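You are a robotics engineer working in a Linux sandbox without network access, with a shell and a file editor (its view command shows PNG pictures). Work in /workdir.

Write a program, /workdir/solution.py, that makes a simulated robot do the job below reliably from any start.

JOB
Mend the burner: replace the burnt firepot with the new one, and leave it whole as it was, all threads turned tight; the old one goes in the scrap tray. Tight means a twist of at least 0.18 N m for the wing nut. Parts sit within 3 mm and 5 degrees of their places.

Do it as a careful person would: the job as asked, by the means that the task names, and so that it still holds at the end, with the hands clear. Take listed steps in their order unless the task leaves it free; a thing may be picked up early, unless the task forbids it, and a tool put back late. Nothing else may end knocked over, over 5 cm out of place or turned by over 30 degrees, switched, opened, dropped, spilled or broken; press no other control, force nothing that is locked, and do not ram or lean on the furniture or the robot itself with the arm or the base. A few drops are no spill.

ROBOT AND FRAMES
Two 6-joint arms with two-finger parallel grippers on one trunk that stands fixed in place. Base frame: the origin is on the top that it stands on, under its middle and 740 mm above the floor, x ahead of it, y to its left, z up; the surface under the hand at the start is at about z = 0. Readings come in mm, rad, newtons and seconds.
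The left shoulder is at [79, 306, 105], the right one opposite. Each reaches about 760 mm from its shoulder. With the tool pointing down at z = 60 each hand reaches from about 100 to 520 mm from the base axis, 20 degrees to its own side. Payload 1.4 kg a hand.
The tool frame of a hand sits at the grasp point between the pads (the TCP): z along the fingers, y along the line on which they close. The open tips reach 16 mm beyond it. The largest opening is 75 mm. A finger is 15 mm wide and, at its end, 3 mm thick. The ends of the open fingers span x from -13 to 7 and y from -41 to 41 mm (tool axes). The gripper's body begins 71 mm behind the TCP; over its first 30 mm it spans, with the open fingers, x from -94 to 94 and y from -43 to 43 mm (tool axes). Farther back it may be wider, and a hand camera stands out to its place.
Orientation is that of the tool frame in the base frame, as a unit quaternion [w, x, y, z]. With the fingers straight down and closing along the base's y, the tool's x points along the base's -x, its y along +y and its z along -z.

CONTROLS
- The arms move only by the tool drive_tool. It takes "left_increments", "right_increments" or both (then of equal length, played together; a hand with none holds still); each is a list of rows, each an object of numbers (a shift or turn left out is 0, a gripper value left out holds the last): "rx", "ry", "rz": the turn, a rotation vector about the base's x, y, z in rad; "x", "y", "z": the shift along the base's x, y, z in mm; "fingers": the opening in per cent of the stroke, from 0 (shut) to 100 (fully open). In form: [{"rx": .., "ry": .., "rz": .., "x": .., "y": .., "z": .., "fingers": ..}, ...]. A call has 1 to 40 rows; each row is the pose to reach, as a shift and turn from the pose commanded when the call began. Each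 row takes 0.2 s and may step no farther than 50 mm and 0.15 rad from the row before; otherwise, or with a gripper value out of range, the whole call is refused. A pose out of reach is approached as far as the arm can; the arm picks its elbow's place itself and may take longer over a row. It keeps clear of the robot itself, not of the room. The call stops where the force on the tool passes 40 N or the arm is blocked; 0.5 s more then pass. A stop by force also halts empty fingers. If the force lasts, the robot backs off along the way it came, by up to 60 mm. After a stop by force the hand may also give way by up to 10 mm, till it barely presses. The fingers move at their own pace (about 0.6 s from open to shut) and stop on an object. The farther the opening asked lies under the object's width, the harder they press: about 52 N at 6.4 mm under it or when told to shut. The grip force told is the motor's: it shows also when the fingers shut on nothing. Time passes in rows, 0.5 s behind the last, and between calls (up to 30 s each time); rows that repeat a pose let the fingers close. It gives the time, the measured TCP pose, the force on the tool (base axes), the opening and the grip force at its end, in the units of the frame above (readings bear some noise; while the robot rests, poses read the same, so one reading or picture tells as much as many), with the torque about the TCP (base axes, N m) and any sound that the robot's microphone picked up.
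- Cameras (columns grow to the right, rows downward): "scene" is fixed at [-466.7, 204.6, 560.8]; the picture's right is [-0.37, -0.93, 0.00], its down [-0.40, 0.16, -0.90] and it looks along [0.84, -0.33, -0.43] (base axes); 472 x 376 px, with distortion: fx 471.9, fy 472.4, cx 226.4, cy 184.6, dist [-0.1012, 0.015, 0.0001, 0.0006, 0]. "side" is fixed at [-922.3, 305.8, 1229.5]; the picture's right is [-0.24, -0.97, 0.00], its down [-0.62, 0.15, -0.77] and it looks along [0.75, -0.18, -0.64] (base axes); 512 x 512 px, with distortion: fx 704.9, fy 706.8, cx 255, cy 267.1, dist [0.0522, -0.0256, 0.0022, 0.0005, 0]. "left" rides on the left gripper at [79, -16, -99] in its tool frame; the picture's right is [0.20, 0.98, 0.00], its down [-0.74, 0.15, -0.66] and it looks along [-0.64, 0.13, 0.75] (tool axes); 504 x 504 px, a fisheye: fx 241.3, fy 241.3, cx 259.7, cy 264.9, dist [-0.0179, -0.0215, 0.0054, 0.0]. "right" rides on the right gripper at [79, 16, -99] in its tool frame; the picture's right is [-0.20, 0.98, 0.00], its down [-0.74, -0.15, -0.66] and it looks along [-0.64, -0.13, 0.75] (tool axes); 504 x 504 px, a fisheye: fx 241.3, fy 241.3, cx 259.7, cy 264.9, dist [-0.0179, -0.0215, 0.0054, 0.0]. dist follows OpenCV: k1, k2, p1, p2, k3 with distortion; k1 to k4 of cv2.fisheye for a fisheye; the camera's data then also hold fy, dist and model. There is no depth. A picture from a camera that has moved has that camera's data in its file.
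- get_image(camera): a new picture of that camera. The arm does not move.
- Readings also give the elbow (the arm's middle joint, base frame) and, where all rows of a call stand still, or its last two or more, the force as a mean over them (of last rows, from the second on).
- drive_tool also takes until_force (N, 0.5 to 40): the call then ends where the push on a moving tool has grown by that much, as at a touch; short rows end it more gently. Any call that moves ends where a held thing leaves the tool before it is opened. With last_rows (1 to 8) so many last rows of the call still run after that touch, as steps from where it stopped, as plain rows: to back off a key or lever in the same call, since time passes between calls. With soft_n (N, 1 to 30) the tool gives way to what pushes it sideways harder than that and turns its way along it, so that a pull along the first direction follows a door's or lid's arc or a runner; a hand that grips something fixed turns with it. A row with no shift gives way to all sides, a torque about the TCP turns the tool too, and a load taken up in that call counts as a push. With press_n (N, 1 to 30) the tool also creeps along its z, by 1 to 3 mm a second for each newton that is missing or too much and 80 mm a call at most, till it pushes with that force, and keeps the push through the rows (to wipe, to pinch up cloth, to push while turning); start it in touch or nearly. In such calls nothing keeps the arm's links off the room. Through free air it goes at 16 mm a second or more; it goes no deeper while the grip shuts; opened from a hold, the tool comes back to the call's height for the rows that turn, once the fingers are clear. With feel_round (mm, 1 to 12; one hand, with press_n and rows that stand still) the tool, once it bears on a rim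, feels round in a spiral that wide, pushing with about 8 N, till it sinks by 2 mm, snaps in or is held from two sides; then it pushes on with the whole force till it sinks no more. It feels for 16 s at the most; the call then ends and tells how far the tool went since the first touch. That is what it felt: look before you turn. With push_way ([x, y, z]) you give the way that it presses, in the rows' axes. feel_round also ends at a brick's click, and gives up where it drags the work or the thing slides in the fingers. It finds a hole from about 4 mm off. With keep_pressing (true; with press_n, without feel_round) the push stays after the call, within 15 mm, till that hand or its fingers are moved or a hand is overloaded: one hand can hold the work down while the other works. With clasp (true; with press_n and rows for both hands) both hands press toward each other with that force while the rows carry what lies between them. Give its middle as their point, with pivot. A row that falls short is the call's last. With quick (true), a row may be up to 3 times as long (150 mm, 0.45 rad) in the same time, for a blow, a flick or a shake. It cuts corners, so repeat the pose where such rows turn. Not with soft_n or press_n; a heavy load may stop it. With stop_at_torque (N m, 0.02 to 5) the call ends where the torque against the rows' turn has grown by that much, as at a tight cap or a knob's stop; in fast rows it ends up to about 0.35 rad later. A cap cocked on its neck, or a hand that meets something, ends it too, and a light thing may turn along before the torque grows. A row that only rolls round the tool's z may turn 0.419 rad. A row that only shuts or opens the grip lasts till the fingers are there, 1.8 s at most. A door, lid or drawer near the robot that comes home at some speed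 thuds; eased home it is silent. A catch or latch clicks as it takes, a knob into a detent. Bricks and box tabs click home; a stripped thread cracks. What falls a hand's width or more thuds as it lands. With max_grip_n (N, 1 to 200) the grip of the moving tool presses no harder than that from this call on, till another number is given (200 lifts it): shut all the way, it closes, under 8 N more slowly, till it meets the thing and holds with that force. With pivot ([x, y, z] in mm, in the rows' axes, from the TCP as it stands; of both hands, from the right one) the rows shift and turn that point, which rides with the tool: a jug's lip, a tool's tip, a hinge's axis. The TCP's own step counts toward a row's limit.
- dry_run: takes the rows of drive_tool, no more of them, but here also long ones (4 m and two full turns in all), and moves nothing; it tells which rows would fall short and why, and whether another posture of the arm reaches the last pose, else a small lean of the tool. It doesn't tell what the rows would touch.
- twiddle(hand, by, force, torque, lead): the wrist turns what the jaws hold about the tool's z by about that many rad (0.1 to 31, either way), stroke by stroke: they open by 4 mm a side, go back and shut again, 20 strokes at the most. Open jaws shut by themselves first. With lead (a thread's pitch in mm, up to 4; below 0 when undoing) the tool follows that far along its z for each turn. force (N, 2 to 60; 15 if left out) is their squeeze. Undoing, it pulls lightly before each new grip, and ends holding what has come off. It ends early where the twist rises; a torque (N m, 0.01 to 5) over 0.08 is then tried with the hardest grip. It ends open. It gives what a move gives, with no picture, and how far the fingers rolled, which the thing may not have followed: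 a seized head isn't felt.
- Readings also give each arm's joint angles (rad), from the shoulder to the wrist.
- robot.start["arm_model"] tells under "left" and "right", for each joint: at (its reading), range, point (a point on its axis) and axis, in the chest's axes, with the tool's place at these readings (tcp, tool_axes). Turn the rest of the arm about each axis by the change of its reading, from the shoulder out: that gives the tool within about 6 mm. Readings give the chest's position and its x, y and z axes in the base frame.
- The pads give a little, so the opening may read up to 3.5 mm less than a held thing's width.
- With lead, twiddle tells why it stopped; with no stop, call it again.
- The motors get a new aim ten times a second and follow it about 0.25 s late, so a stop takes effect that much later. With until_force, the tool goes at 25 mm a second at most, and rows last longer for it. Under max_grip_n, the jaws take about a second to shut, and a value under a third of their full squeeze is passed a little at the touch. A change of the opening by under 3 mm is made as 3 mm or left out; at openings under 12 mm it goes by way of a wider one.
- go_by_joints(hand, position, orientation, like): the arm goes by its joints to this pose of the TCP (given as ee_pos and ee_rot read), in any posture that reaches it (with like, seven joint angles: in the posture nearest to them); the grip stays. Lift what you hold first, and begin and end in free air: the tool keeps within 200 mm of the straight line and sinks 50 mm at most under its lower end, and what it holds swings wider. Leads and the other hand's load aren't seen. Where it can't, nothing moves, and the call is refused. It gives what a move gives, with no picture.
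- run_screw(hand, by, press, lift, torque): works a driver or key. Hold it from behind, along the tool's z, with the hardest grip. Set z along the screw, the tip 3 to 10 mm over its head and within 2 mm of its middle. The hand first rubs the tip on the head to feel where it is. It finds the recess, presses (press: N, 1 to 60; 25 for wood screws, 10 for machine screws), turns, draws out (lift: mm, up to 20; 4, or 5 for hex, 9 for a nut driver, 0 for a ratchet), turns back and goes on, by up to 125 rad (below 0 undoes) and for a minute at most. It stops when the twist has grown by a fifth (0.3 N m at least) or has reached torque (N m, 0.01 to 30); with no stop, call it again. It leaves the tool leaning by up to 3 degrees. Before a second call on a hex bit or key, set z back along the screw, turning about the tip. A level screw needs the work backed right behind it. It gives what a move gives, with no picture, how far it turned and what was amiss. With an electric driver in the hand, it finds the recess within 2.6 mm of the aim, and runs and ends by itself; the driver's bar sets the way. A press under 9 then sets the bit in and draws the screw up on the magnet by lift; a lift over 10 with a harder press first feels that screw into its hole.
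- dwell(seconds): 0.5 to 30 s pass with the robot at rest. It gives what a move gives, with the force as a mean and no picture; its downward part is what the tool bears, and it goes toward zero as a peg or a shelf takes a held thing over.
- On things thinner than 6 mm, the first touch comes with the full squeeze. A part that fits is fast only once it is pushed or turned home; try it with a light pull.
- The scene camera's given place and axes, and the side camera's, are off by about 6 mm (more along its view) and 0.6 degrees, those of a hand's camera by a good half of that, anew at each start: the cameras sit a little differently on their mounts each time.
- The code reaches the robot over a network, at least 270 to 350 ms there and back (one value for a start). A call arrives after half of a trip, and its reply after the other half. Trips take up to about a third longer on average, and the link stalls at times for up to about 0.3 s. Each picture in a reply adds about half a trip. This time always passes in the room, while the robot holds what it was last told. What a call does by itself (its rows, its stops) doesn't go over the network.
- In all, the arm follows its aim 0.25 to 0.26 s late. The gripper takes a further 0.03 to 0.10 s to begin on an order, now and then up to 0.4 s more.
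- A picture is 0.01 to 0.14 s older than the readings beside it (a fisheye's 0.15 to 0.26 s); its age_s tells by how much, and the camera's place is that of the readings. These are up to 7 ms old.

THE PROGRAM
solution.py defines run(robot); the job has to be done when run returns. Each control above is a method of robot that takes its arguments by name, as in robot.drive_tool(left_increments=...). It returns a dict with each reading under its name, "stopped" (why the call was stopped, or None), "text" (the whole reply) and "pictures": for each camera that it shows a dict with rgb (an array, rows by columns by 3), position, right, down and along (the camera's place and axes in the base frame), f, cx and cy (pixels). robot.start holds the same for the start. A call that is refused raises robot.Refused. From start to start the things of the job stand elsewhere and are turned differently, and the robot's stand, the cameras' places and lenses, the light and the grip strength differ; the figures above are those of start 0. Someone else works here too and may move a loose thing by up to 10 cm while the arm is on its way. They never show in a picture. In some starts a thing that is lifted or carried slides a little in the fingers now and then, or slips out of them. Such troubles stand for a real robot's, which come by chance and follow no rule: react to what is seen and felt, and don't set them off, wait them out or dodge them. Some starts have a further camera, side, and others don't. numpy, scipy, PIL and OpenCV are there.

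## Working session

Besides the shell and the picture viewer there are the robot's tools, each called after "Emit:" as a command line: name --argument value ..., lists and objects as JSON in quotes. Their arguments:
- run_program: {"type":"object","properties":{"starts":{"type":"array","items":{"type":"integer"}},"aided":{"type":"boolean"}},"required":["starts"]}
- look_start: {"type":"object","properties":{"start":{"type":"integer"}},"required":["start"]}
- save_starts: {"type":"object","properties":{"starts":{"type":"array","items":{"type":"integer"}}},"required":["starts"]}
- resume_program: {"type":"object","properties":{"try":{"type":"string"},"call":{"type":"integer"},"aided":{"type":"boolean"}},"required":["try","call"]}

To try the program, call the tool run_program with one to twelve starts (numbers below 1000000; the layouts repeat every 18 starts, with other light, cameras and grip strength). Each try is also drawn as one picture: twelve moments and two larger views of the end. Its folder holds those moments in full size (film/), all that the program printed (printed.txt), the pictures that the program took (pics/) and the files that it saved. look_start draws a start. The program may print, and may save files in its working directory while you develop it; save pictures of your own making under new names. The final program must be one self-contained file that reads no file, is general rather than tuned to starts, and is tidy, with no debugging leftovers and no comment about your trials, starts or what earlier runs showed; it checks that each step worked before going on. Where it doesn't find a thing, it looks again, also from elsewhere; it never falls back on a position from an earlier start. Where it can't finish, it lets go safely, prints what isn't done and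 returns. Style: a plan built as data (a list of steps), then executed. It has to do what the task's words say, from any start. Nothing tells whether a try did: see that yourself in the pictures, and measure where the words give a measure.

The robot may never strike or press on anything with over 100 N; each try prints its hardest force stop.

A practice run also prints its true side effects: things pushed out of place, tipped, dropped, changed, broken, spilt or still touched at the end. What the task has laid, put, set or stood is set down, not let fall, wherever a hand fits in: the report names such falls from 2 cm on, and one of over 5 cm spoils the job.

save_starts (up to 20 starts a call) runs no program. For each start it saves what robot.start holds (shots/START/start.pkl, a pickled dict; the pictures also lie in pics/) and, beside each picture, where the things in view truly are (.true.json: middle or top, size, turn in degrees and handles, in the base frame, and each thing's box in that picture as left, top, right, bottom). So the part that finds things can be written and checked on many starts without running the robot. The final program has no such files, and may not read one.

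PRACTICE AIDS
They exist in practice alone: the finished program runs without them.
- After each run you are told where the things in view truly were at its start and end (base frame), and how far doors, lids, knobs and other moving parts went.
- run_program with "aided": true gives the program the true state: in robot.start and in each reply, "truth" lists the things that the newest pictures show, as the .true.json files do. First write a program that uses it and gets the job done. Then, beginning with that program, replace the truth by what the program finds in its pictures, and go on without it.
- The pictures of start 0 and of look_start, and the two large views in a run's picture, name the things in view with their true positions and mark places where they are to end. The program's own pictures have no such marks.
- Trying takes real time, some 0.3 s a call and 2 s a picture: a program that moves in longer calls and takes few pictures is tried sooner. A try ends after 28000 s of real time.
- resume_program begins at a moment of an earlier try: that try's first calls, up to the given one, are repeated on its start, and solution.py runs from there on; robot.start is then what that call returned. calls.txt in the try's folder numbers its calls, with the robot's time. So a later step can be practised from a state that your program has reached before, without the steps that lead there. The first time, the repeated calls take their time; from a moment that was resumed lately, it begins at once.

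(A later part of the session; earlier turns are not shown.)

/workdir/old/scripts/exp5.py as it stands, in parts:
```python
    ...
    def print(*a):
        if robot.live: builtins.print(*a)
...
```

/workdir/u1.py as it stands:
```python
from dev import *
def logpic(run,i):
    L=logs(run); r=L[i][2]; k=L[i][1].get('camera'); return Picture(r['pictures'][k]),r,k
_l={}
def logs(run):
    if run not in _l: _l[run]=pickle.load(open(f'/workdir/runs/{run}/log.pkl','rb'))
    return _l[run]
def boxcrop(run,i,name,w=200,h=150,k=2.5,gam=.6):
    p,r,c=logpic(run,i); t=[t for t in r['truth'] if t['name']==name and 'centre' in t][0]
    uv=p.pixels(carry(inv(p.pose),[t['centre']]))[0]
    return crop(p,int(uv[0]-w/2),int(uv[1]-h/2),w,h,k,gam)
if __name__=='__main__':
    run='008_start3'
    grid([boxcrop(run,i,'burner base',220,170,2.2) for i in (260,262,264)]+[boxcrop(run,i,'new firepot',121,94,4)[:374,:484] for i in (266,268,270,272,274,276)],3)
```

```bash
cd /workdir && sed -n 331,700p src/h_job.py; cat src/i_plan.py src/rec.py src/z_dev.py
```

```text
        hand = thing.holder
        hand.let_go(thing.lie.hold.opening)
        pose = frame(thing.pose[:3, 3], spin(yaw_of(thing.pose @ inv(place))) @ place[:3, :3])
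        thing.set(support, inv(support.pose) @ pose if support else pose, *spread)
        hand.rise(thing.rise + 10, 12)

    def set_down(self, thing, place, support=None):
        """Leave a held thing at place() on the table or in the tray, by touch."""
        def goal():
            return place() @ inv(thing.local)

        hand = self.busy = thing.holder
        if support:
            self.come_to(hand, goal, support, 55)
            self.aim(hand, lambda: raised(goal(), 28), support, 1.5)
        else:
            self.room.travel(hand, hand.solve(hand.leaning(raised(goal(), 50)))[0])
            self.watch(hand)
        hand.reach(raised(goal(), 14), 2)
        height = hand.lower(goal(), np.arange(4, -21, -4))
        if abs(height) > 13 or not hand.holds(thing):
            raise Trouble("the %s didn't come to stand" % thing.name)
        self.leave(thing, place(), support, ((2, 2, 1.5), (0.3, 0.3, 4)))
        if not self.watch(hand, *filter(None, (support, thing))):
            thing.lose()
        hand.rise(25)

    def park(self, thing, onward=None):
        """Leave a held thing on the free table, lying as it did, where it can be taken in one of the onward ways."""
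        spot = self.free_spot(thing, thing.lie.tilt, onward)
        if spot is None:
            raise Trouble("there is no free spot for the " + thing.name)
        self.set_down(thing, lambda: spot)

    def take(self, thing, ways):
        """Pick a thing up in one of these ways; where none suits the place it lies at, move it instead."""
        direct = self.best_pick(thing, ways, thing.pose, thing.holder)
        easy = self.best_pick(thing, self.ways(thing, thing.lie), thing.pose, thing.holder)
        if not easy.hand:
            thing.lose()
            raise Trouble("no hand reaches the " + thing.name)
        if direct.cost < easy.cost + ways[0].cost + 7:
            self.pick(thing, direct)
        else:
            self.pick(thing, easy)
            self.park(thing, ways)

    def tip(self, thing):
        """Let a held thing go at the tilt from which it rolls on toward standing."""
        spot = self.free_spot(thing, thing.lie.release)
        if spot is None:
            self.park(thing, self.ways_to_tip(thing))
        else:
            self.set_down(thing, lambda: spot)
            thing.lose()

    def stand_up(self, thing):
        """See to it that a part which may have fallen is found, and the right way up."""
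        for _ in range(16):
            if not thing.known:
                self.search(thing)
            elif thing.standing:
                return
            elif thing.held:
                self.tip(thing)
            else:
                self.take(thing, self.ways_to_tip(thing))
        raise Trouble("the %s won't stand" % thing.name)

    def fetch(self, thing, seat):
        """Get a thing into a hand that can bring it to the seat; gives the pose or the strokes that go with the grasp."""
        for _ in range(5):
            self.stand_up(thing)
            if not thing.held:
                self.take(thing, self.ways_to(thing, seat))
            if thing.held:
                effort, way = self.way_in(thing.holder, thing, thing.grasp, seat)
                if effort < np.inf:
                    return way
                self.park(thing, self.ways_to(thing, seat))
        raise Trouble("I can't get a good hold of the " + thing.name)

    def lay_aside(self, thing, seat):
        """Stand a thing on the table, clear of the burner, where it can be taken for the seat."""
        for _ in range(4):
            self.stand_up(thing)
            points = carry(thing.pose, thing.points)
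            if not thing.held:
                if thing.pose[2, 3] < 8 and min(other.distance(points).min() for other in self.room.obstacles([thing])) > 25:
                    return
                self.take(thing, self.ways_to(thing, seat))
            if thing.held:
                self.park(thing, self.ways_to(thing, seat))
        raise Trouble("the %s doesn't come to lie clear" % thing.name)

    def discard(self, thing, seat):
        """Stand a thing in the tray."""
        pose = self.fetch(thing, seat)
        self.set_down(thing, lambda: seat.support.pose @ pose, seat.support)
        if not thing.known or norm(apart(pose, thing.local)[:3]) > 12:
            raise Trouble("the %s doesn't stand well in the %s" % (thing.name, seat.support.name))

    def off_seat(self, thing, seat):
        return inv(seat.support.pose @ flat(seat.x, 0, 0, seat.z)) @ thing.pose

    def seated(self, thing, seat):
        off = self.off_seat(thing, seat)
        return norm(off[:2, 3]) < 3 and abs(off[2, 3]) < 3.5 and tilt_of(off) < np.radians(3.5)

    def fit_in(self, thing, seat):
        """Put the pot into its pocket, or the bar over its studs."""
        def goal(shift=(0, 0), height=0.0):
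            return seat.support.pose @ pose @ frame((*shift, height)) @ inv(thing.local)

        pose = self.fetch(thing, seat)
        hand = thing.holder
        self.come_to(hand, goal, seat.support, seat.entry + 50)
        self.aim(hand, lambda: goal(height=seat.entry + 16), seat.support, 1.5, looks=1)
        for shift in PECKS:
            self.aim(hand, lambda: goal(shift, seat.entry + 4), seat.support, 0.7, looks=4)
            hand.lower(goal(shift), np.r_[np.arange(seat.entry - 5, 0, -7), -2, -6])
            thing.loosen((1, 0, 1), (0, 3, 0))
            self.watch(hand, seat.support)
            if self.seated(thing, seat):
                break
            hand.go(hand.line(raised(hand.tool, goal(height=seat.entry + 6)[2, 3] - hand.tool[2, 3]), 6), free=False)
        else:
            raise Trouble("the %s won't go in" % thing.name)
        self.leave(thing, seat.support.pose @ pose, seat.support, ((1, 1, 2), (1, 2, 1)))
        if not self.watch(hand, seat.support, thing) or not self.seated(thing, seat):
            thing.lose()
            raise Trouble("the %s doesn't sit in its place" % thing.name)
        thing.set(seat.support, flat(*thing.local[:2, 3], yaw_of(thing.local), seat.z))
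        hand.rise(25)

    # -- the nuts

    def set_nut(self, nut, seat, yaw, height):
        nut.set(seat.support, flat(seat.x, 0, yaw, np.clip(height, seat.z, THREAD_START)))

    def on_stud(self, nut, seat):
        """Whether a nut is on this stud; one that is lost is searched for first."""
        if not nut.known:
            self.search(nut)
            off = self.off_seat(nut, seat)
            if norm(off[:2, 3]) < 7 and tilt_of(off) < 0.3 and off[2, 3] > -6:
                self.set_nut(nut, seat, yaw_of(off), seat.z + off[2, 3])
        return nut.holder is seat.support

    def come_to_nut(self, nut, seat, twist):
        """Bring open fingers round a nut on its stud, twisted so against its wings; gives the strokes and their yaw."""
        height = nut.local[2, 3]
        _, hand, grasp = self.ways_to(nut, seat)[0]
        strokes = self.way_in(hand, nut, grasp, seat)[1]
        self.come_to(hand, lambda: strokes.pose(strokes.low + np.pi / 2, height), seat.support, 65, STROKE_OPENING)
        grasp = next((way.grasp for way in self.ways_to(nut, seat) if way.hand is hand), grasp)
        strokes = self.way_in(hand, nut, grasp, seat)[1] or strokes
        for end in (strokes.high, strokes.low):
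            self.come_to(hand, lambda: strokes.pose(end, height), seat.support, 45)
        nut.loosen((0.3, 0.3, 1.0), (0, 0, 50))
        self.check(hand, nut)
        self.set_nut(nut, seat, yaw_of(nut.local), nut.local[2, 3])
        height = nut.local[2, 3]
        yaw = strokes.low + (yaw_of(nut.local) + twist - strokes.low) % np.pi
        self.come_to(hand, lambda: strokes.pose(yaw, height), seat.support, 35)
        self.aim(hand, lambda: strokes.pose(yaw, height + 14), seat.support, 1.5, looks=1)
        return strokes, yaw

    def unscrew(self, nut, seat):
        """Turn a nut off its stud by half turns, and lift it."""
        if not self.on_stud(nut, seat):
            return
        strokes, yaw = self.come_to_nut(nut, seat, TWIST)
        hand = strokes.hand
        for count in range(20):
            height = nut.local[2, 3]
            if count % 3 == 1:
                self.aim(hand, lambda: strokes.pose(yaw, height), seat.support, 1.3, looks=1, free=False)
            hand.reach(strokes.pose(yaw, height), 1.4, 10, tries=2, free=False)
            risen = height + PITCH * (strokes.high - yaw) / (2 * np.pi)
            turning = strokes.sweep((yaw, strokes.high), (height, risen), 0.1 if count < 2 else 0.3)
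            hand.go(turning, 0, free=False, wait=1, quick=True)
            if not hand.holds(nut):
                raise Trouble("the fingers missed the " + nut.name)
            self.set_nut(nut, seat, strokes.high - TWIST, risen)
            if risen > THREAD_START - 1.5 and strokes.comes_up(strokes.high, risen):
                self.taken(hand, nut, flat(0, 0, TWIST) @ strokes.grasp)
                hand.rise(12, 5, free=False)
                self.watch(hand, seat.support)
                hand.rise(20)
                return
            yaw = strokes.low
            strokes.swing((strokes.high, yaw), nut.local[2, 3])
        raise Trouble("the %s doesn't come off" % nut.name)

    def start_thread(self, nut, seat):
        """Set a nut on its stud and give it half a turn, till it holds against a pull; gives the strokes."""
        def goal(shift=(0, 0), height=STUD_TOP):
            strokes.take(frame((*shift, 0)) @ inv(nut.local))
            return strokes.pose(strokes.high, height)

        strokes = self.fetch(nut, seat)
        hand, ends, pressed = strokes.hand, (strokes.high, strokes.low), THREAD_START - 4.5
        self.come_to(hand, goal, seat.support, 35)
        for shift in PECKS:
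            self.aim(hand, lambda: goal(height=STUD_TOP + 9), seat.support, 1.3, looks=1)
            self.aim(hand, lambda: goal(shift, STUD_TOP + 2.8), seat.support, 0.6, looks=4)
            hand.go(hand.line(goal(shift, pressed), 3), free=False)
            goal()
            hand.go(strokes.sweep(ends, (pressed, pressed), 0.14), free=False)
            if not hand.holds(nut):
                raise Trouble("the %s has left the fingers" % nut.name)
            if not strokes.comes_up(strokes.low, THREAD_START - 1):
                hand.load = None
                self.set_nut(nut, seat, strokes.low + TWIST, THREAD_START - PITCH / 2)
                return strokes
            hand.go(strokes.sweep(ends[::-1], (STUD_TOP + 9,) * 2, 0.14))
            nut.loosen((1, 0, 1), (0, 3, 0))
        self.recover()
        self.park(nut, self.ways_to(nut, seat))
        raise Trouble("the %s doesn't take the thread" % nut.name)

    def screw_on(self, nut, seat):
        """Run a nut down its stud by half turns, and turn it tight."""
        if self.on_stud(nut, seat) and nut.local[2, 3] > THREAD_START - 1.5:
            self.unscrew(nut, seat)
        if nut.holder is seat.support:
            strokes, yaw = self.come_to_nut(nut, seat, -TWIST)
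        else:
            strokes = self.start_thread(nut, seat)
            strokes.swing((strokes.low, strokes.high), nut.local[2, 3])
            yaw = strokes.high
        hand, friction = strokes.hand, [0.08]
        for count in range(20):
            height = nut.local[2, 3]
            if count % 3 == 0:
                self.aim(hand, lambda: strokes.pose(yaw, height), seat.support, 1.3, looks=1, free=False)
            hand.reach(strokes.pose(yaw, height), 1.4, 10, tries=2, free=False)
            sunk = max(height - PITCH * (yaw - strokes.low) / (2 * np.pi), seat.z)
            step, limit = (0.3, 0.3) if sunk > seat.z + 1.2 else (0.085, 0.17)
            stopped = hand.drive(strokes.sweep((yaw, strokes.low), (height, sunk), step), 0, free=False, wait=1,
                                 quick=True, stop_at_torque=limit)
            if not hand.holds(nut):
                raise Trouble("the fingers missed the " + nut.name)
            self.set_nut(nut, seat, strokes.low + TWIST, sunk)
            if not stopped:
                friction.append(hand.torque[2])
            elif self.tighten(strokes, nut, np.median(friction) + TIGHT):
                break
            yaw = strokes.high
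            strokes.swing((strokes.low, yaw), sunk)
        else:
            raise Trouble("the %s doesn't get tight" % nut.name)
        hand.let_go(STROKE_OPENING)
        hand.rise(30, 10)
        nut.loosen((0.3, 0.3, 2.5), (0, 0, 20))
        if not self.watch(hand, seat.support, nut) or not self.seated(nut, seat):
            raise Trouble("the %s isn't down on the bar" % nut.name)
        hand.rise(25)

    def tighten(self, strokes, nut, enough):
        """Turn on by small steps till the twist reads enough; False where the stroke ends first."""
        hand, height = strokes.hand, nut.local[2, 3]
        off = yaw_of(inv(strokes.seat.support.pose) @ hand.tool @ inv(strokes.grasp)) - strokes.low
        twists = [hand.torque[2]]
        for yaw in np.arange(strokes.low + wrap(off - np.pi / 2) + np.pi / 2, strokes.low, -0.045)[1:]:
            hand.drive([hand.solve(strokes.pose(yaw, height))[0]], free=False)
            twists.append(hand.torque[2])
            if np.mean(twists[-2:]) > enough or twists[-1] > enough + 0.12:
                self.set_nut(nut, strokes.seat, yaw + TWIST, height)
                return True
        return False

    # -- when something goes wrong

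    def recover(self):
        """Bring the busy hand into free air, with its load if it still has it."""
        hand = self.busy
        if hand is None:
            return
        if hand.load:
            hand.grip(0)
            if not hand.holds(hand.load):
                hand.load.lose()
                hand.load = None
        if not hand.load:
            hand.let_go(min(max(hand.gap + 20, STROKE_OPENING), STROKE))
        if self.room.clearance(hand, hand.angles)[0] < 25:
            hand.rise(45, 10, free=False)

    def give_up(self):
        """Stand down what a hand still holds, and lift the hands."""
        for hand in self.hands:
            if hand.load:
                self.park(hand.load)
        self.rest()
# ---------------------------------------------------------------- the plan

Step = namedtuple("Step", "action thing seat words")

PLAN = [
    Step(Job.wake, None, None, "lift the hands"),
    Step(Job.survey, None, None, "find the things"),
    Step(Job.unscrew, "first nut", "first stud", "unscrew the first wing nut"),
    Step(Job.lay_aside, "first nut", "first stud", "lay the first wing nut aside"),
    Step(Job.unscrew, "second nut", "second stud", "unscrew the second wing nut"),
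    Step(Job.lay_aside, "second nut", "second stud", "lay the second wing nut aside"),
    Step(Job.lay_aside, "bar", "pillars", "lay the baffle bar aside"),
    Step(Job.discard, "old pot", "tray", "put the burnt firepot in the scrap tray"),
    Step(Job.fit_in, "new pot", "pocket", "set the new firepot in the burner"),
    Step(Job.fit_in, "bar", "pillars", "put the baffle bar back"),
    Step(Job.screw_on, "first nut", "first stud", "screw the first wing nut on, tight"),
    Step(Job.screw_on, "second nut", "second stud", "screw the second wing nut on, tight"),
    Step(Job.rest, None, None, "take the hands clear"),
]
TRIES = 10


def attempt(robot, action, *arguments):
    """Do something; tells whether it went well, and prints why if it didn't."""
    try:
        action(*arguments)
        return True
    except (Trouble, robot.Refused, np.linalg.LinAlgError) as trouble:
        print("Trouble:", str(trouble)[:110])
        return False


def run(robot):
    job = Job(robot)
    for number, step in enumerate(PLAN):
        arguments = (job.things[step.thing], job.seats[step.seat]) if step.thing else ()
        for _ in range(TRIES):
            if attempt(robot, step.action, job, *arguments):
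                break
            attempt(robot, job.recover)
        else:
            attempt(robot, job.give_up)
            print("Not done:", "; ".join(left.words for left in PLAN[number:]))
            return
    print("The burner is mended.")
import pickle as _pk, time as _tm
class Recorder:
    """Development only: keeps every call and reply; can first play back an earlier log."""
    def __init__(self, robot, replay=None):
        self.robot=robot; self.Refused=robot.Refused if robot else ValueError; self.old=[]
        if replay:
            self.old=_pk.load(open(replay[0],'rb'))[:replay[1]+1]
        self.start=self.old[0][2] if replay else robot.start
        self.log=[('start',{},self.start)]
    def __getattr__(self,name):
        def call(**k):
            i=len(self.log)
            if i<len(self.old):
                assert self.old[i][0]==name,(i,name,self.old[i][0])
                self.log.append(self.old[i]); return self.old[i][2]
            if self.robot is None: raise SystemExit('end of log')
            r=getattr(self.robot,name)(**k); self.log.append((name,k,r)); return r
        return call
    @property
    def live(self): return len(self.log)>=len(self.old)
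    def save(self):
        if self.robot is not None: _pk.dump(self.log,open('log.pkl','wb'))
# ---- development only
import traceback as _tb
class Dev:
    out=None; rec=None; job=None; depth=0; hook=None
    names={'burner':'burner base','old pot':'burnt firepot','new pot':'new firepot','bar':'baffle bar','first nut':'wing nut','second nut':'wing nut','tray':'scrap tray','leaflet':'leaflet'}
def _f(v,n=1): return '['+' '.join('%.*f'%(n,x) for x in np.ravel(v))+']'
def _p(P): return _f(np.r_[P[:3,3],np.degrees([yaw_of(P),tilt_of(P)])])
def note(*a):
    L=Dev.rec.log; t=next((r['t'] for _,_,r in reversed(L) if 't' in r),0)
    print(len(L)-1,round(t),' '*Dev.depth+str(a[0]),*a[1:],file=Dev.out,flush=True)
def _truth(thing):
    r=Dev.rec.log[-1][2]; c=[t for t in r.get('truth',[]) if t['name']==Dev.names.get(thing.name) and 'centre' in t]
    if not c: return ''
    P=thing.pose; mid=thing.place
    t=min(c,key=lambda t:norm(t['centre']-mid)); T=flat(*t['centre'][:2],np.radians(t['yaw']),t['centre'][2])@frame((0,-15*(thing.name=='burner'),0))
    return 'err '+_f(np.r_[mid-T[:3,3],np.degrees(wrap(yaw_of(P)-yaw_of(T),np.pi))],0)+' tilt%s'%t['tilt']
def _short(a):
    return a.name if isinstance(a,Thing) else a.side if isinstance(a,Hand) else '' if isinstance(a,(np.ndarray,Seat,list,Strokes,Way)) or callable(a) else '%.2f'%a if isinstance(a,float) else str(a)[:12]
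def _trace(cls,name,after=None):
    old=getattr(cls,name)
    def new(self,*a,**k):
        if not after: note(name,*filter(None,map(_short,a)))
        Dev.depth+=1; t0=_tm.process_time()
        try: r=old(self,*a,**k)
        except Exception as e:
            if not getattr(e,'noted',0): note('!!',repr(e)[:200]); e.noted=1
            raise
        finally: Dev.depth-=1
        if after: note(name,after(self,r,*a,**k),'cpu%.1f'%(_tm.process_time()-t0) if _tm.process_time()-t0>1.5 else '')
        return r
    new.__name__=name; setattr(cls,name,new); return new
_fits=[]
def _keep(name):
    old=getattr(Eyes,name)
    def new(self,p,t): f=old(self,p,t); _fits.append((name,f)); return f
    setattr(Eyes,name,new)
_keep('expected'); _keep('elsewhere')
_see=Eyes.see
def _see2(self,p,t):
    del _fits[:]; before=self.view(p,t)[0]; t0=_tm.process_time(); r=_see(self,p,t); after=self.view(p,t)[0]; d=apart(before,after)
    note('see',t.name,'OK' if r else 'NO',*['%s%.2f/%.0f/c%.0f%s'%(n[:2],f.share,f.count,f.cost,'/%.2f'%f.colour if n[1]=='l' else '') for n,f in _fits],'d',_f(np.r_[d[:3],np.degrees(d[3:])]),
         'loc' if t.holder else 'at',_p(t.local) if not isinstance(t.holder,Hand) else _f(np.r_[t.local[:3,3],np.degrees(turn_of(t.local@frame(axes=DOWN)))]),_truth(t),'cpu%.1f'%(_tm.process_time()-t0) if _tm.process_time()-t0>1.5 else '')
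    if Dev.hook: Dev.hook(self,p,t,list(_fits),before)
    return r
Eyes.see=_see2
for _n in 'wake survey search look_for come_to aim pick set_down park take tip fetch lay_aside discard fit_in come_to_nut unscrew start_thread screw_on recover give_up rest'.split():
    _o=getattr(Job,_n); _w=_trace(Job,_n)
    PLAN[:]=[s._replace(action=_w) if s.action is _o else s for s in PLAN]
_trace(Job,'ways',lambda s,r,t,*a:' '.join('%s%.1f/%.0f'%(h.side[0],c,np.degrees(np.pi-tilt_of(g.pose))) for c,h,g in r[:3]))
_trace(Eyes,'track_down',lambda s,r,p,t,reach:'%s %s reach %d %s inb %s lie %s %s'%(t.name,r,reach,_p(t.pose),_f(carry(inv(Dev.job.burner.pose),t.place),0),t.lie.tilt,_truth(t)))
_trace(Job,'free_spot',lambda s,r,*a:None if r is None else _p(r))
_trace(Job,'tighten',lambda s,r,st,n,e:'%s enough %.2f read %.2f'%(r,e,st.hand.torque[2]))
_trace(Job,'seated',lambda s,r,t,seat:'%s %s'%(r,_p(inv(flat(seat.x,0,0,seat.z))@inv(seat.support.pose)@t.pose)))
_trace(Job,'taken',lambda s,r,h,t,g:'%s gap %.1f lean %.0f'%(h.side,h.gap,np.degrees(np.pi-tilt_of(g))))
_trace(Job,'set_nut',lambda s,r,n,seat,y,h:'%.2f '%h+'gap %.1f tq %.2f F%s %s'%(s.busy.gap,s.busy.torque[2],_f(s.busy.force,0),_truth(n)) if s.busy else '')
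_trace(Eyes,'discover',lambda s,r,p,t:'%s %s %s %s'%(t.name,r,_p(t.pose),_truth(t)))
_trace(Room,'way',lambda s,r,h,*a:'%s vias %d gap %.0f'%(h.side,len(r[0])-1,r[1]))
_trace(Hand,'find_mount',lambda s,r,*a:'%.2f'%r)
_trace(Hand,'reach',lambda s,r,P,*a,**k:'miss %.1f'%s.miss(P)+' '+_f(s.tool[:3,3]-P[:3,3])+' F'+_f(s.force,0))
_trace(Hand,'lower',lambda s,r,*a,**k:'%.1f'%r+' F'+_f(s.force,0))
_trace(Strokes,'comes_up',lambda s,r,y,h:'%s %.1f F%s'%(r,s.hand.tool[2,3]-s.pose(y,h)[2,3],_f(s.hand.force,0)))
_send=Hand.send
def _send2(self,*a,**k):
    r=_send(self,*a,**k)
    if r: note('STOP',self.side,str(r)[:90],'F',_f(self.force,0),'tq%.2f'%self.torque[2])
    return r
Hand.send=_send2
_init=Job.__init__
def _init2(self,r): Dev.job=self; _init(self,r)
Job.__init__=_init2
# test drops, for practice runs only
import os as _os
Dev.pending=None; Dev.done=set()
def _arm():
    start=int(_os.getcwd().split('start')[-1]) if 'start' in _os.getcwd() else 0
    Dev.rng=np.random.default_rng(start); old=Job.taken
    def taken(self,hand,thing,grasp):
        old(self,hand,thing,grasp); Dev.pending=None
        if (thing.name,Dev.step<8) not in Dev.done:
            Dev.done.add((thing.name,Dev.step<8))
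            if Dev.rng.random()<DROPS.get((thing.name,Dev.step<8),0): Dev.pending=int(Dev.rng.choice([Dev.rng.integers(5,10),Dev.rng.integers(5,24)]))
    Job.taken=taken; send=Hand.send
    def send3(self,poses,opening=None,*a,**k):
        if Dev.pending is None or not self.load or opening is not None: return send(self,poses,opening,*a,**k)
        if len(poses)<Dev.pending: Dev.pending-=len(poses); return send(self,poses,opening,*a,**k)
        n,Dev.pending=Dev.pending,None; send(self,poses[:n],opening,*a,**k); t=self.load
        note('TESTDROP',t.name,_p(t.pose),'in burner',_p(inv(Dev.job.burner.pose)@t.pose))
        send(self,[self.command]*3,min(self.gap+6,75)); send(self,[self.command]*3,0); self.reply=dict(self.reply,stopped='test drop'); return 'test drop'
    Hand.send=send3
    def stepper(i,a):
        def f(*x): Dev.step=i; return a(*x)
        return f
    PLAN[:]=[s._replace(action=stepper(i,s.action)) for i,s in enumerate(PLAN)]
if DROPS: _arm(); TRIES=6
_run=run
def run(robot):
    Dev.out=open('notes.txt','w'); Dev.rec=Recorder(robot,REPLAY); Dev.depth=0
    try: _run(Dev.rec)
    except Exception: note('CRASH',_tb.format_exc()); print('CRASH',_tb.format_exc()[-300:])
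    finally: Dev.rec.save()
```

```bash
cd /workdir && ls /tmp/*.py runs; cat /tmp/kf2.py; cat w6.py replay.py dev.py
```

```text
/tmp/a1.py
/tmp/a2.py
/tmp/a3.py
/tmp/d2.py
/tmp/fake2.py
/tmp/kf.py
/tmp/kf2.py
/tmp/sag.py
/tmp/t1.py

runs:
002_start3
003_start12
003_start16
003_start9
004_start10
004_start12
004_start16
004_start2
004_start7
004_start9
005_start9
006_start9
007_start0
007_start1
007_start10
007_start11
007_start13
007_start2
007_start3
007_start4
007_start5
007_start6
007_start7
007_start8
008_start0
008_start12
008_start16
008_start3
008_start5
008_start9
009_start12
009_start3
010_start12
010_start9
011_start0
011_start12
011_start16
011_start3
011_start5
011_start9
012_start0
012_start11
012_start2
012_start3
012_start5
012_start9
013_start19
013_start22
013_start25
013_start26
013_start28
013_start30
013_start31
013_start32
013_start33
013_start34
import pickle,numpy as np
from scipy.optimize import minimize
np.set_printoptions(precision=2,suppress=True,linewidth=170)
SEQ=pickle.load(open('/tmp/seq.pkl','rb'))
P0=dict(f0=.005,f1=.0095,f2=.0095,f3=.005,f4=.006,f5=.007,fs=.3,fall=.4,ff=.1,s=.003,rate=1.,c1=.04,c2=.04,c3=.25,bar=.7,ws=.3,n=.002,d0=1.,ds=4.,da=.003,fl=.3)
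def go(P,show=False):
    F=np.array([P['f%d'%i] for i in range(6)]); C=np.array([0,P['c1'],P['c2'],P['c3'],P['c3'],P['c3']]); nll=0; E=[]
    for name,seq in SEQ:
        x=np.r_[F,np.zeros(12),1.]; S=np.zeros((19,19)); S[:6,:6]=np.diag((P['fs']*F)**2)+np.outer(F,F)*P['fall']**2
        S[6:12,6:12]=np.eye(6)*P['s']**2; D=np.diag([1]*3+[P['da']**2]*3); S[12:18,12:18]=D*P['d0']**2; S[18,18]=P['ws']**2; e2=[]
        for free,stop,ld,way,y,Ji,Jz,mv,old,J,moved in seq:
            k=np.exp(-P['rate']*mv); x[6:12]*=k; S[6:12]*=k; S[:,6:12]*=k; S[6:12,6:12]+=np.eye(6)*P['s']**2*(1-k*k)
            S[:6,:6]+=np.diag((P['ff']*F)**2*mv)
            if stop: S[12:18,12:18]+=D*P['ds']**2
            if not free: continue
            w={'nut':0,'bar':P['bar'],'pot':1}[ld]; u=way!=0
            H=np.c_[-np.diag(way*(1+P['fl']*w*abs(Jz)/.3)),np.eye(6),Ji,-w*C*Jz]; e=(y-H@x); H=H[u]
            if not u.any(): continue
            V=H@S@H.T+np.eye(u.sum())*P['n']**2; m=e[u]@np.linalg.solve(V,e[u]); nll+=.5*np.linalg.slogdet(V)[1]+(5+u.sum())/2*np.log(1+m/5)
            if m>20: V+=np.eye(u.sum())*P['n']**2*(m/20-1)
            G=S@H.T@np.linalg.inv(V); x=x+G@e[u]; S=S-G@H@S
            e2.append((np.linalg.norm(J[:3]@(e*u)),np.linalg.norm(J[:3]@(old*u)),w>0))
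        E+=e2
        if show and len(e2)>25: e2=np.array(e2); print(name[4:],len(e2),'new',np.percentile(e2[:,0],[50,90]),'old',np.percentile(e2[:,1],[50,90]),'f',(x[:6]*1e3).round(),'w',x[18].round(2))
    if show:
        E=np.array(E)
        for l in(0,1): print('load',l,np.percentile(E[E[:,2]==l,:2],[50,90,99],axis=0).T.ravel())
    return nll
if __name__=='__main__':
    P=dict(P0); best=go(P)
    for it,st in enumerate((1.6,1.35,1.2,1.1)):
        for k in P:
            for f in(st,1/st):
                while True:
                    Q=dict(P); Q[k]*=f; v=go(Q)
                    if v<best-1: P,best=Q,v
                    else: break
    print({k:float('%.2g'%v) for k,v in P.items()},best); go(P,True)
from u1 import *
class R:
    def __init__(s,start): s.start=start
_s={}
def seen(run):
    if run not in _s: _s[run]=pickle.load(open(f'/workdir/runs/{run}/seen.pkl','rb'))
    return _s[run]
def restore(job,st):
    B=job.eyes.belief; B.mean=st['mean'].copy()
    if 'cover' in st: B.cover=st['cover'].copy()
    H={h.side:h for h in job.hands}
    for k,v in st['hands'].items():
        for a,b in v.items(): setattr(H[k],a,b if a!='load' else job.things.get(b))
    for n,v in st['things'].items():
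        t=job.things[n]; t.set(H.get(v['holder']) or job.things.get(v['holder']),v['local'],1.5,1); t.found=v['found']; t.lie=t.lies[v.get('lie',0)] if t.lies else None
def make(run,upto):
    L=logs(run); job=Job(R(L[0][2])); H={h.side:h for h in job.hands}
    for s in seen(run)['seen']:
        if s['i']>upto: break
        if s['share']<.42: continue
        restore(job,s['state']); p=H[s['side']].frame_picture(L[s['i']][2]['pictures'][s['side']])
        for part in job.things.values():
            if part.lies and job.things[s['name']] in (part,part.holder): job.eyes.note_colours(p,part)
    return job
def pics(job,run,idx):
    L=logs(run); H={h.side:h for h in job.hands}; out=[]
    for i in idx:
        s=[s for s in seen(run)['seen'] if s['i']==i][0]; restore(job,s['state']); out.append(H[s['side']].frame_picture(L[i][2]['pictures'][s['side']]))
    return out
NAMES={'burner':'burner base','old pot':'burnt firepot','new pot':'new firepot','bar':'baffle bar','first nut':'wing nut','second nut':'wing nut','tray':'scrap tray'}
def tru(run,i,name): return [(np.round(t['centre']),round(t['yaw']),t['tilt']) for t in logs(run)[i][2]['truth'] if t['name']==NAMES[name] and 'centre' in t]
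def show(job,ps,part,w=120,h=100,k=3):
    return [overlay(p,[(part.shape,inv(p.pose_at(job.eyes.belief.mean))@part.pose)],w,h,k) for p in ps]
def track(run,k):
    T=seen(run)['tracks'][k]; L=logs(run); job=Job(R(L[0][2])); H={h.side:h for h in job.hands}; restore(job,T['state']); ps=[]
    for call,side,geared,gap in T['pictures']:
        h=H[side]; keep=h.geared,h.gap; h.geared,h.gap=geared,gap; ps.append(h.frame_picture(L[call][2]['pictures'][side])); h.geared,h.gap=keep; ps[-1].call=call
    part=job.things[T['name']]; part.colours=list(T['colours']); job.free_table=T['state']['free']
    return job,ps,part,T
def truths(run,i,name,back=12):
    for j in range(i,max(i-back,0),-1):
        t=tru(run,j,name)
        if len(t)>=(2 if 'nut' in name else 1): return t
    return tru(run,i,name)
"""Replays a run offline with the solution.py it was made with; saves every sighting and the job's state after each trouble and step."""
import sys,os,pickle,numpy as np
def state(job):
    name=lambda h:None if h is None else getattr(h,'name',None) or h.side
    return dict(mean=job.eyes.belief.mean.copy(),cover=job.eyes.belief.cover.copy(),free=job.free_table,busy=name(job.busy),
      hands={h.side:{k:getattr(h,k) for k in('geared','sag','mount','command','opening','angles','gap')}|dict(load=name(h.load)) for h in job.hands},
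      things={n:dict(holder=name(t.holder),local=t.local,pose=t.pose,found=t.found,lie=t.lies.index(t.lie) if getattr(t,'lies',0) else 0) for n,t in job.things.items()})
def replay(run,hook=None):
    os.makedirs(f'/tmp/replay/{run}',exist_ok=True); os.chdir(f'/tmp/replay/{run}')
    G={}; exec(compile(open(f'/workdir/runs/{run}/solution.py').read(),'solution.py','exec'),G)
    G['REPLAY']=(f'/workdir/runs/{run}/log.pkl',10**6); D=G['Dev']; seen=[]; states={}
    def h(eyes,p,t,fits,before):
        seen.append(dict(i=len(D.rec.log)-1,name=t.name,side=p.hand.side,pose=eyes.view(p,t)[0],share=fits[0][1].share,camera=p.pose_at(eyes.belief.mean),state=state(D.job)))
        seen[-1]['state'].pop('cover'); seen[-1]['state'].pop('free')
    D.hook=h; old=G['note']
    def note(*a):
        if D.job is not None and hasattr(D.job,'busy') and (D.depth==0 or a[0] in('!!','taken','search','track_down','tip')): states[len(D.rec.log)-1]=state(D.job)|dict(at=a[0])
        old(*a)
    G['note']=note; td=getattr(G['Eyes'],'track_down',None); tracks=[]
    def td2(self,pictures,part,reach):
        tracks.append(dict(i=len(D.rec.log)-1,name=part.name,reach=reach,state=state(D.job),colours=list(part.colours),pictures=[(p.call,p.hand.side,p.geared,p.gap) for p in pictures]))
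        return td(self,pictures,part,reach)
    G['Eyes'].track_down=td2; look=G['Hand'].look
    def look2(self):
        p=look(self); p.call=len(D.rec.log)-1; p.geared=self.geared; p.gap=self.gap; return p
    G['Hand'].look=look2
    drive=G['Hand'].drive; moves=[]
    def drive2(self,goals,opening=None,free=True,*a,**k):
        aims,exp=self.aims(goals); q0=self.angles; sag=self.sag.copy(); r=drive(self,goals,opening,free,*a,**k)
        moves.append(dict(i=len(D.rec.log)-1,side=self.side,free=free,stopped=r,load=self.load and self.load.name,aim=aims[-1],before=aims[-2] if len(aims)>1 else q0,q0=q0,q=self.angles,exp=exp,sag=sag,local=self.load and self.load.local)); return r
    G['Hand'].drive=drive2
    import io,contextlib
    try:
        with contextlib.redirect_stdout(io.StringIO()) as o: G['run'](None)
        if 'CRASH' in o.getvalue(): print('CRASH')
    except SystemExit: pass
    pickle.dump(dict(seen=seen,states=states,tracks=tracks,moves=moves),open(f'/workdir/runs/{run}/seen.pkl','wb'))
if __name__=='__main__':
    for r in sys.argv[1:]: replay(r); print(r,'done',flush=True)
import numpy as np, cv2, json, pickle, glob, sys, time, os
np.set_printoptions(precision=2,suppress=True,linewidth=170)
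def load(*names):
    g=globals()
    for n in names: exec(compile(open(f'/workdir/src/{n}.py').read(),n,'exec'),g)
from scipy.optimize import least_squares
load('a_geom')
def getpic(path):
    d=json.load(open(path[:-4]+'.json')); d['rgb']=cv2.imread(path)[:,:,::-1]
    return Picture(d)
def crop(pic,x,y,w,h,k=3,gam=0.7):
    im=pic.rgb[:,:,::-1]
    im=cv2.copyMakeBorder(im,300,300,300,300,cv2.BORDER_CONSTANT)[y+300:y+h+300,x+300:x+w+300]
    im=(255*(im/255.)**gam).astype(np.uint8)
    return cv2.resize(im,None,fx=k,fy=k,interpolation=cv2.INTER_CUBIC)
def dots(im,uv,x,y,k,col=(0,255,0),r=1):
    for u,v in uv:
        if abs(u)<3000 and abs(v)<3000: cv2.circle(im,(int(round(((u-x+.5)*k-.5)*16)),int(round(((v-y+.5)*k-.5)*16))),int(r*16),col,-1,cv2.LINE_AA,4)
    return im
def overlay(pic,items,w=260,h=190,k=3,at=None,r=1):
    """items: list of (shape, pose in camera frame)"""
    uvs=[pic.pixels(carry(T,s.showing(inv(T)[:3,3])[:,:3])) for s,T in items]
    c=(uvs[0].max(0)+uvs[0].min(0))/2 if at is None else at
    x,y=int(np.clip(c[0],0,504)-w/2),int(np.clip(c[1],0,504)-h/2)
    im=crop(pic,x,y,w,h,k)
    for uv,col in zip(uvs,[(0,255,0),(255,0,255),(255,255,0),(0,0,255),(255,0,0)]*3): dots(im,uv,x,y,k,col,r)
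    return im
def grid(ims,n,path='/workdir/pics/z.png'):
    ims=list(ims)
    while len(ims)%n: ims.append(np.zeros_like(ims[0]))
    cv2.imwrite(path,np.vstack([np.hstack(ims[i:i+n]) for i in range(0,len(ims),n)]))
load('b_fit')
def bundle(build,x0,items,free=None,iters=6,spreads=(1.5,1.2,1,1,.8,.8),verbose=True):
    """items: list of [pic, pose, screens, key]; build(params dict,key)->Shape with stable edge order"""
    P=dict(x0); names=free or list(P)
    for it in range(iters):
        H=np.zeros((len(names),)*2); g=np.zeros(len(names)); cache={}
        for item in items:
            pic,T,scr,key=item[:4]
            if key not in cache:
                s=build(P,key); D=[]
                for n in names:
                    Q=dict(P);Q[n]+=1e-2; s2=build(Q,key)
                    from scipy.spatial import cKDTree
                    _,j=cKDTree(s2.edges[:,:3]).query(s.edges[:,:3])
                    d=(s2.edges[j,:3]-s.edges[:,:3])/1e-2; d[np.linalg.norm(d,axis=1)>5]=0
                    D.append(d)
                cache[key]=(s,np.stack(D,-1),cKDTree(s.edges[:,:3]))
            s,D,tree=cache[key]
            cov=item[4] if len(item)>4 else doubt(20,10)
            g0=item[5] if len(item)>5 else T
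            f=settle(pic,s,T,g0,cov,scr,spreads=(spreads[it],)*3); T=item[1]=f.pose
            pts,uv,nr,w=outline(pic,s,T,scr)
            off,tr=nearest_edges(pic,uv,nr,spreads[it]); h=w*tr/(tr+.15)
            J=np.einsum('ni,nij->nj',nr,slopes(pic,T,pts))
            Jp=np.einsum('nj,njk->nk',J[:,:3],D[tree.query(pts)[1]])
            A=J.T@(J*h[:,None])+np.linalg.inv(cov); Bm=J.T@(Jp*h[:,None])
            H+=Jp.T@(Jp*h[:,None])-Bm.T@np.linalg.solve(A,Bm)
            g+=Jp.T@(h*off)-Bm.T@np.linalg.solve(A,J.T@(h*off)-np.linalg.inv(cov)@apart(g0,T))
        d=np.linalg.solve(H+np.eye(len(names))*2,g)
        for n,v in zip(names,d): P[n]+=v
    if verbose: print({n:(round(float(P[n]),2),round(float(e),2)) for n,e in zip(names,np.sqrt(np.diag(np.linalg.inv(H+1e-3*np.eye(len(names))))))})
    return P
def tool_of(r,h):
    q=r[h+'_ee_rot']; return frame(r[h+'_ee_pos'],Rotation.from_quat(list(q[1:])+list(q[:1])).as_matrix())
load('c_arm','d_models','e_hand','f_room','g_sight','h_job')
def whole():
    return base_shape().add(pot_shape(),frame((0,0,22))).add(bar_shape(),frame((0,0,82)))
def truth(r,name):
    t=[t for t in r['truth'] if t['name']==name and 'centre' in t][0]
    return flat(t['centre'][0],t['centre'][1],np.radians(t['yaw']))
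def scatter(x,y,c=None,xl=None,yl=None,w=250,h=230,title=''):
    im=np.full((h,w,3),255,np.uint8); xl=xl or (np.min(x),np.max(x)); yl=yl or (np.min(y),np.max(y))
    X=lambda v:int(np.clip((v-xl[0])/(xl[1]-xl[0]+1e-9),0,1)*(w-11)+5); Y=lambda v:int((1-np.clip((v-yl[0])/(yl[1]-yl[0]+1e-9),0,1))*(h-21)+15)
    cv2.line(im,(X(0),0),(X(0),h),(200,)*3); cv2.line(im,(0,Y(0)),(w,Y(0)),(200,)*3); cv2.rectangle(im,(0,0),(w-1,h-1),(0,0,0))
    for a,b,k in zip(x,y,np.zeros(len(x)) if c is None else np.clip(c,-1,1)): cv2.circle(im,(X(a),Y(b)),2,(int(255*max(-k,0)),int(160*(1-abs(k))),int(255*max(k,0))),-1)
    cv2.putText(im,'%s x%.3g..%.3g y%.2g..%.2g'%(title,*xl,*yl),(3,11),0,.36,(0,0,0)); return im
```

```bash
cd /workdir && for r in 26 34 19; do echo == $r; grep -n -m1 -A0 "TESTDROP.*nut" runs/013_start$r/notes.txt | cut -c1-150; done; awk '/TESTDROP/{c++} c==1' runs/013_start26/notes.txt | grep -E "set_nut|comes_up|STOP|track_down|!!" | head -12 | cut -c1-170; echo;  awk '/TESTDROP/{c++} c==1' runs/013_start19/notes.txt | grep -E "set_nut|comes_up|STOP|track_down|!!" | head -8 | cut -c1-170; echo;  awk '/TESTDROP/{c++} c==1' runs/013_start34/notes.txt | grep -E "set_nut|comes_up|STOP|track_down|!!" | head -8 | cut -c1-170; cat /tmp/kf.py | head -30
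```

```text
== 26
93:79 211  TESTDROP first nut [194.8 -22.1 137.3 138.1 0.7] in burner [-66.4 -2.1 136.3 -173.9 0.5]
== 34
83:69 191  TESTDROP first nut [286.2 -83.4 115.7 118.4 0.4] in burner [-66.8 -1.6 114.0 -160.0 0.3]
== 19
86:70 201  TESTDROP first nut [328.5 196.4 123.6 52.3 0.9] in burner [-70.2 0.2 122.7 75.5 0.5]
81 215  !! Trouble('the right arm was test drop')
91 228   track_down first nut True reach 200 [195.7 -20.3 95.3 141.5 2.2] inb [-68 -0 105] lie (0, 0) err [1 -6 3 -3] tilt0 cpu7.2
97 247   track_down first nut True reach 50 [195.4 -20.8 93.7 -38.5 0.8] inb [-67 -0 104] lie (0, 0) err [1 -7 1 -3] tilt0 cpu5.6
97 247  set_nut 92.68 gap 75.0 tq 0.08 F[3 4 3] err [1 -6 1 -3] tilt0 
105 267   set_nut 92.79 gap 55.0 tq 0.05 F[-2 -4 -3] err [1 -7 1 -2] tilt0 
111 282  !! Trouble('the fingers missed the first nut')
116 290    !! Trouble("the burner isn't where it was")
127 312   set_nut 88.93 gap 55.0 tq 0.03 F[0 2 -1] err [15 -12 4 -2] tilt0 
133 326  set_nut 89.26 gap 13.2 tq -0.07 F[2 -3 1] err [15 -13 5 -1] tilt0 
136 340  set_nut 89.76 gap 13.2 tq -0.08 F[2 -0 -0] err [15 -13 4 -2] tilt0 
138 348  set_nut 90.26 gap 13.2 tq -0.07 F[3 -2 2] err [15 -13 4 -1] tilt0 
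140 356  set_nut 90.76 gap 13.2 tq -0.05 F[2 -3 1] err [15 -13 4 -1] tilt0 

72 205  !! Trouble('the left arm was test drop')
82 219   track_down first nut True reach 200 [329.7 195.6 93.3 -126.9 1.9] inb [-68 0 104] lie (0, 0) err [-1 1 0 0] tilt0 cpu7.1
88 238   track_down first nut True reach 50 [329.5 196.0 93.9 -127.4 1.3] inb [-69 0 104] lie (0, 0) err [-1 1 1 -0] tilt0 cpu8.0
88 238  set_nut 93.02 gap 75.0 tq 0.08 F[3 -1 1] err [-1 0 1 -0] tilt0 
96 260   set_nut 92.42 gap 55.0 tq 0.03 F[-2 1 -1] err [-1 1 1 -0] tilt0 
102 272  set_nut 92.43 gap 13.4 tq -0.06 F[3 -1 0] err [-1 0 1 1] tilt0 
103 273  comes_up True 8.9 F[-1 -1 -2] 
117 296    !! Trouble('no hand reaches the place of the second nut')

71 194  !! Trouble('the right arm was test drop')
82 210   track_down first nut True reach 200 [287.8 -82.3 95.2 -60.6 0.3] inb [-68 0 105] lie (0, 0) err [-11 -1 2 -2] tilt0 cpu6.3
88 228   track_down first nut True reach 50 [287.2 -82.1 93.9 119.4 1.1] inb [-68 -0 103] lie (0, 0) err [-12 -1 1 -2] tilt0 cpu4.1
88 228  set_nut 92.20 gap 74.9 tq 0.02 F[2 3 1] err [-11 -1 1 -2] tilt0 
96 245   set_nut 92.02 gap 54.9 tq 0.04 F[-3 -0 -2] err [-11 -1 0 -2] tilt0 
102 260  !! Trouble('the fingers missed the first nut')
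107 268    !! Trouble("the burner isn't where it was")
118 288   set_nut 88.78 gap 54.9 tq 0.04 F[-4 3 -3] err [-3 -4 4 -2] tilt0 
import sys; sys.path.insert(0,'/workdir')
from w6 import *
from scipy.optimize import minimize
runs=['012_start0','012_start3','012_start5','012_start11']+['013_start%d'%s for s in(19,22,25,26,28,30,31,32,33,34)]
def jac(L,q):
    K=L.links(q); ax=K[np.arange(6),:3,JOINT_AXES]; return np.vstack([np.cross(ax,K[6,:3,3]-K[:6,:3,3]).T,ax.T]),ax,K
SEQ=[]
for run in runs:
    S=seen(run); st=logs(run)[0][2]
    for side in('left','right'):
        L=Linkage(st,side); seq=[]
        for m in S['moves']:
            if m['side']!=side: continue
            J,ax,K=jac(L,m['q']); ld=(m['load'] or 'nut').split()[-1]
            com=carry(K[6]@m['local'],[0,0,{'pot':28,'bar':6,'nut':8}[ld]]) if m['load'] else K[6,:3,3]
            Jz=np.cross(ax,com-K[:6,:3,3])[:,2]/1000
            lead=m['aim']+m['sag']-m['exp']; way=np.sign(lead)*(abs(m['exp']-m['q0'])>.001)*(abs(lead)>.2*FRICTION)
            y=m['q']-(m['exp']+way*FRICTION-m['sag'])
            seq.append((m['free'] and not m['stopped'],bool(m['stopped']) and m['stopped']!='test drop',ld,way,y,np.linalg.inv(J),Jz,abs(m['q']-m['q0'])@[1,1,1,.5,.5,.3],m['q']-m['exp'],J,abs(m['q']-m['q0'])>.0006))
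        SEQ.append((run+side[0],seq))
    _=logs.__globals__['_l'].clear()
pickle.dump(SEQ,open('/tmp/seq.pkl','wb'))
```

```bash
cd /workdir && export OMP_NUM_THREADS=1 OPENBLAS_NUM_THREADS=1; cat > /tmp/a4.py <<'E'
import sys; sys.path.insert(0,'/workdir')
from w6 import *
for run,a,b in(('013_start26',76,150),('013_start34',66,135),('013_start19',68,104)):
    L=logs(run); last=None; print(run)
    for i in range(a,b):
        r=L[i][2]
        if 'truth' not in r: continue
        B=[t for t in r['truth'] if t['name']=='burner base' and 'centre' in t]
        N=[t for t in r['truth'] if t['name']=='wing nut' and 'centre' in t]
        s=[(round(t['centre'][2],1),round(t['yaw'])) for t in N]+[round(t['yaw']) for t in B]
        if s!=last and len(s)==3: print(' ',i,s,end=';'); last=s
    print()
E
python3 /tmp/a4.py; sed -n '/^102 260/,/^150 /p' runs/013_start34/notes.txt | grep -E "set_nut|comes_up|!!" | head -14 | cut -c1-100
```

```text
013_start26
  76 [(113.0, 141), (98.0, -46), -46];  77 [(127.0, 141), (98.0, -46), -46];  79 [(147.0, 140), (98.0, -46), -46];  80 [(104.0, 144), (98.0, -46), -46];  111 [(104.0, -80), (98.0, 87), 87];  133 [(104.0, -80), (98.0, -156), 87];  134 [(104.0, -80), (98.0, -157), 87];  136 [(104.0, -80), (99.0, 25), 87];  138 [(104.0, -80), (99.0, -156), 87];  140 [(104.0, -80), (100.0, 24), 87];  143 [(104.0, -80), (100.0, -157), 87];  145 [(104.0, -80), (101.0, 24), 87];  147 [(104.0, -80), (101.0, -155), 87];
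013_start34
  66 [(104.0, 118), (98.0, -81), -81];  67 [(104.0, -63), (98.0, -81), -81];  68 [(113.0, -63), (98.0, -81), -81];  69 [(124.0, -63), (98.0, -81), -81];  70 [(104.0, -59), (98.0, -81), -81];  102 [(104.0, 95), (98.0, 72), 71];  125 [(104.0, 95), (99.0, -151), 72];  126 [(104.0, 95), (99.0, -150), 72];  129 [(104.0, 95), (99.0, 30), 72];  130 [(104.0, 95), (99.0, 29), 72];  131 [(104.0, 95), (100.0, -150), 72];  133 [(104.0, 95), (100.0, 31), 72];
013_start19
  68 [(124.0, 53), (98.0, -23), -23];  70 [(134.0, 53), (98.0, -23), -23];  71 [(104.0, 53), (98.0, -23), -23];  103 [(114.0, 53), (98.0, -23), -23];
102 260  !! Trouble('the fingers missed the first nut')
107 268    !! Trouble("the burner isn't where it was")
118 288   set_nut 88.78 gap 54.9 tq 0.04 F[-4 3 -3] err [-3 -4 4 -2] tilt0 
125 304  set_nut 89.17 gap 13.3 tq -0.09 F[6 -4 3] err [-3 -5 4 2] tilt0 
129 318  set_nut 89.67 gap 13.3 tq -0.08 F[3 -3 -1] err [-3 -5 4 1] tilt0 
131 326  set_nut 90.17 gap 13.3 tq -0.11 F[4 -3 3] err [-3 -5 3 1] tilt0 
133 334  set_nut 90.67 gap 13.3 tq -0.08 F[5 -4 1] err [-3 -5 4 0] tilt0 
137 344  set_nut 91.17 gap 13.3 tq -0.12 F[5 -3 3] err [-3 -5 3 1] tilt0 
139 352  set_nut 91.67 gap 13.3 tq -0.06 F[5 -2 2] err [-3 -5 4 0] tilt0 
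142 362  set_nut 92.17 gap 13.3 tq -0.07 F[-1 1 0] err [-3 -5 3 1] tilt0 
143 363  comes_up False 1.4 F[-8 4 -8] 
148 374  set_nut 92.67 gap 13.3 tq -0.09 F[5 -3 3] err [-3 -5 4 1] tilt0 
149 375  comes_up False 1.5 F[-3 1 -3] 
```

```bash
cd /workdir && for d in runs/00[89]* runs/01*; do f=$d/notes.txt; [ -f $f ] || continue; n=$(grep -c " taken " $f); s=$(grep -nE "STOP.*(left|slip|leav)|has left" $f | grep -v "STOP left [a-z]*ed by\|torque" | head -2 | cut -c1-120 | tr '\n' '|'); echo "$(basename $d) lifts $n $s"; done | cut -c1-230
```

```text
008_start0 lifts 0 
008_start12 lifts 0 
008_start16 lifts 0 
008_start3 lifts 0 
008_start5 lifts 0 
008_start9 lifts 0 
009_start12 lifts 0 
009_start3 lifts 0 
010_start12 lifts 0 
010_start9 lifts 0 
011_start0 lifts 0 
011_start12 lifts 0 
011_start16 lifts 0 
011_start3 lifts 0 
011_start5 lifts 0 
011_start9 lifts 0 
012_start0 lifts 8 
012_start11 lifts 8 403:375 821    STOP left stopped in row 1 (left hand): the held thing left the tool; the commanded pose is now the  F [-|
012_start2 lifts 5 
012_start3 lifts 8 
012_start5 lifts 8 117:98 248  STOP right stopped in row 5 (right hand): the held thing left the tool; the commanded pose is now the F [1 0|
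012_start9 lifts 5 187:153 390   STOP right stopped in row 1 (right hand): the held thing left the tool; the commanded pose is now the F [0|
013_start19 lifts 2 
013_start22 lifts 1 
013_start25 lifts 1 
013_start26 lifts 9 271:223 544  STOP right stopped in row 22 (right hand): the held thing left the tool; the commanded pose is now th F [-1|304:244 582  STOP right stopped in row 25 (right hand): the held thing left the tool; the
013_start28 lifts 7 
013_start30 lifts 1 
013_start31 lifts 3 
013_start32 lifts 1 
013_start33 lifts 3 
013_start34 lifts 2 
```

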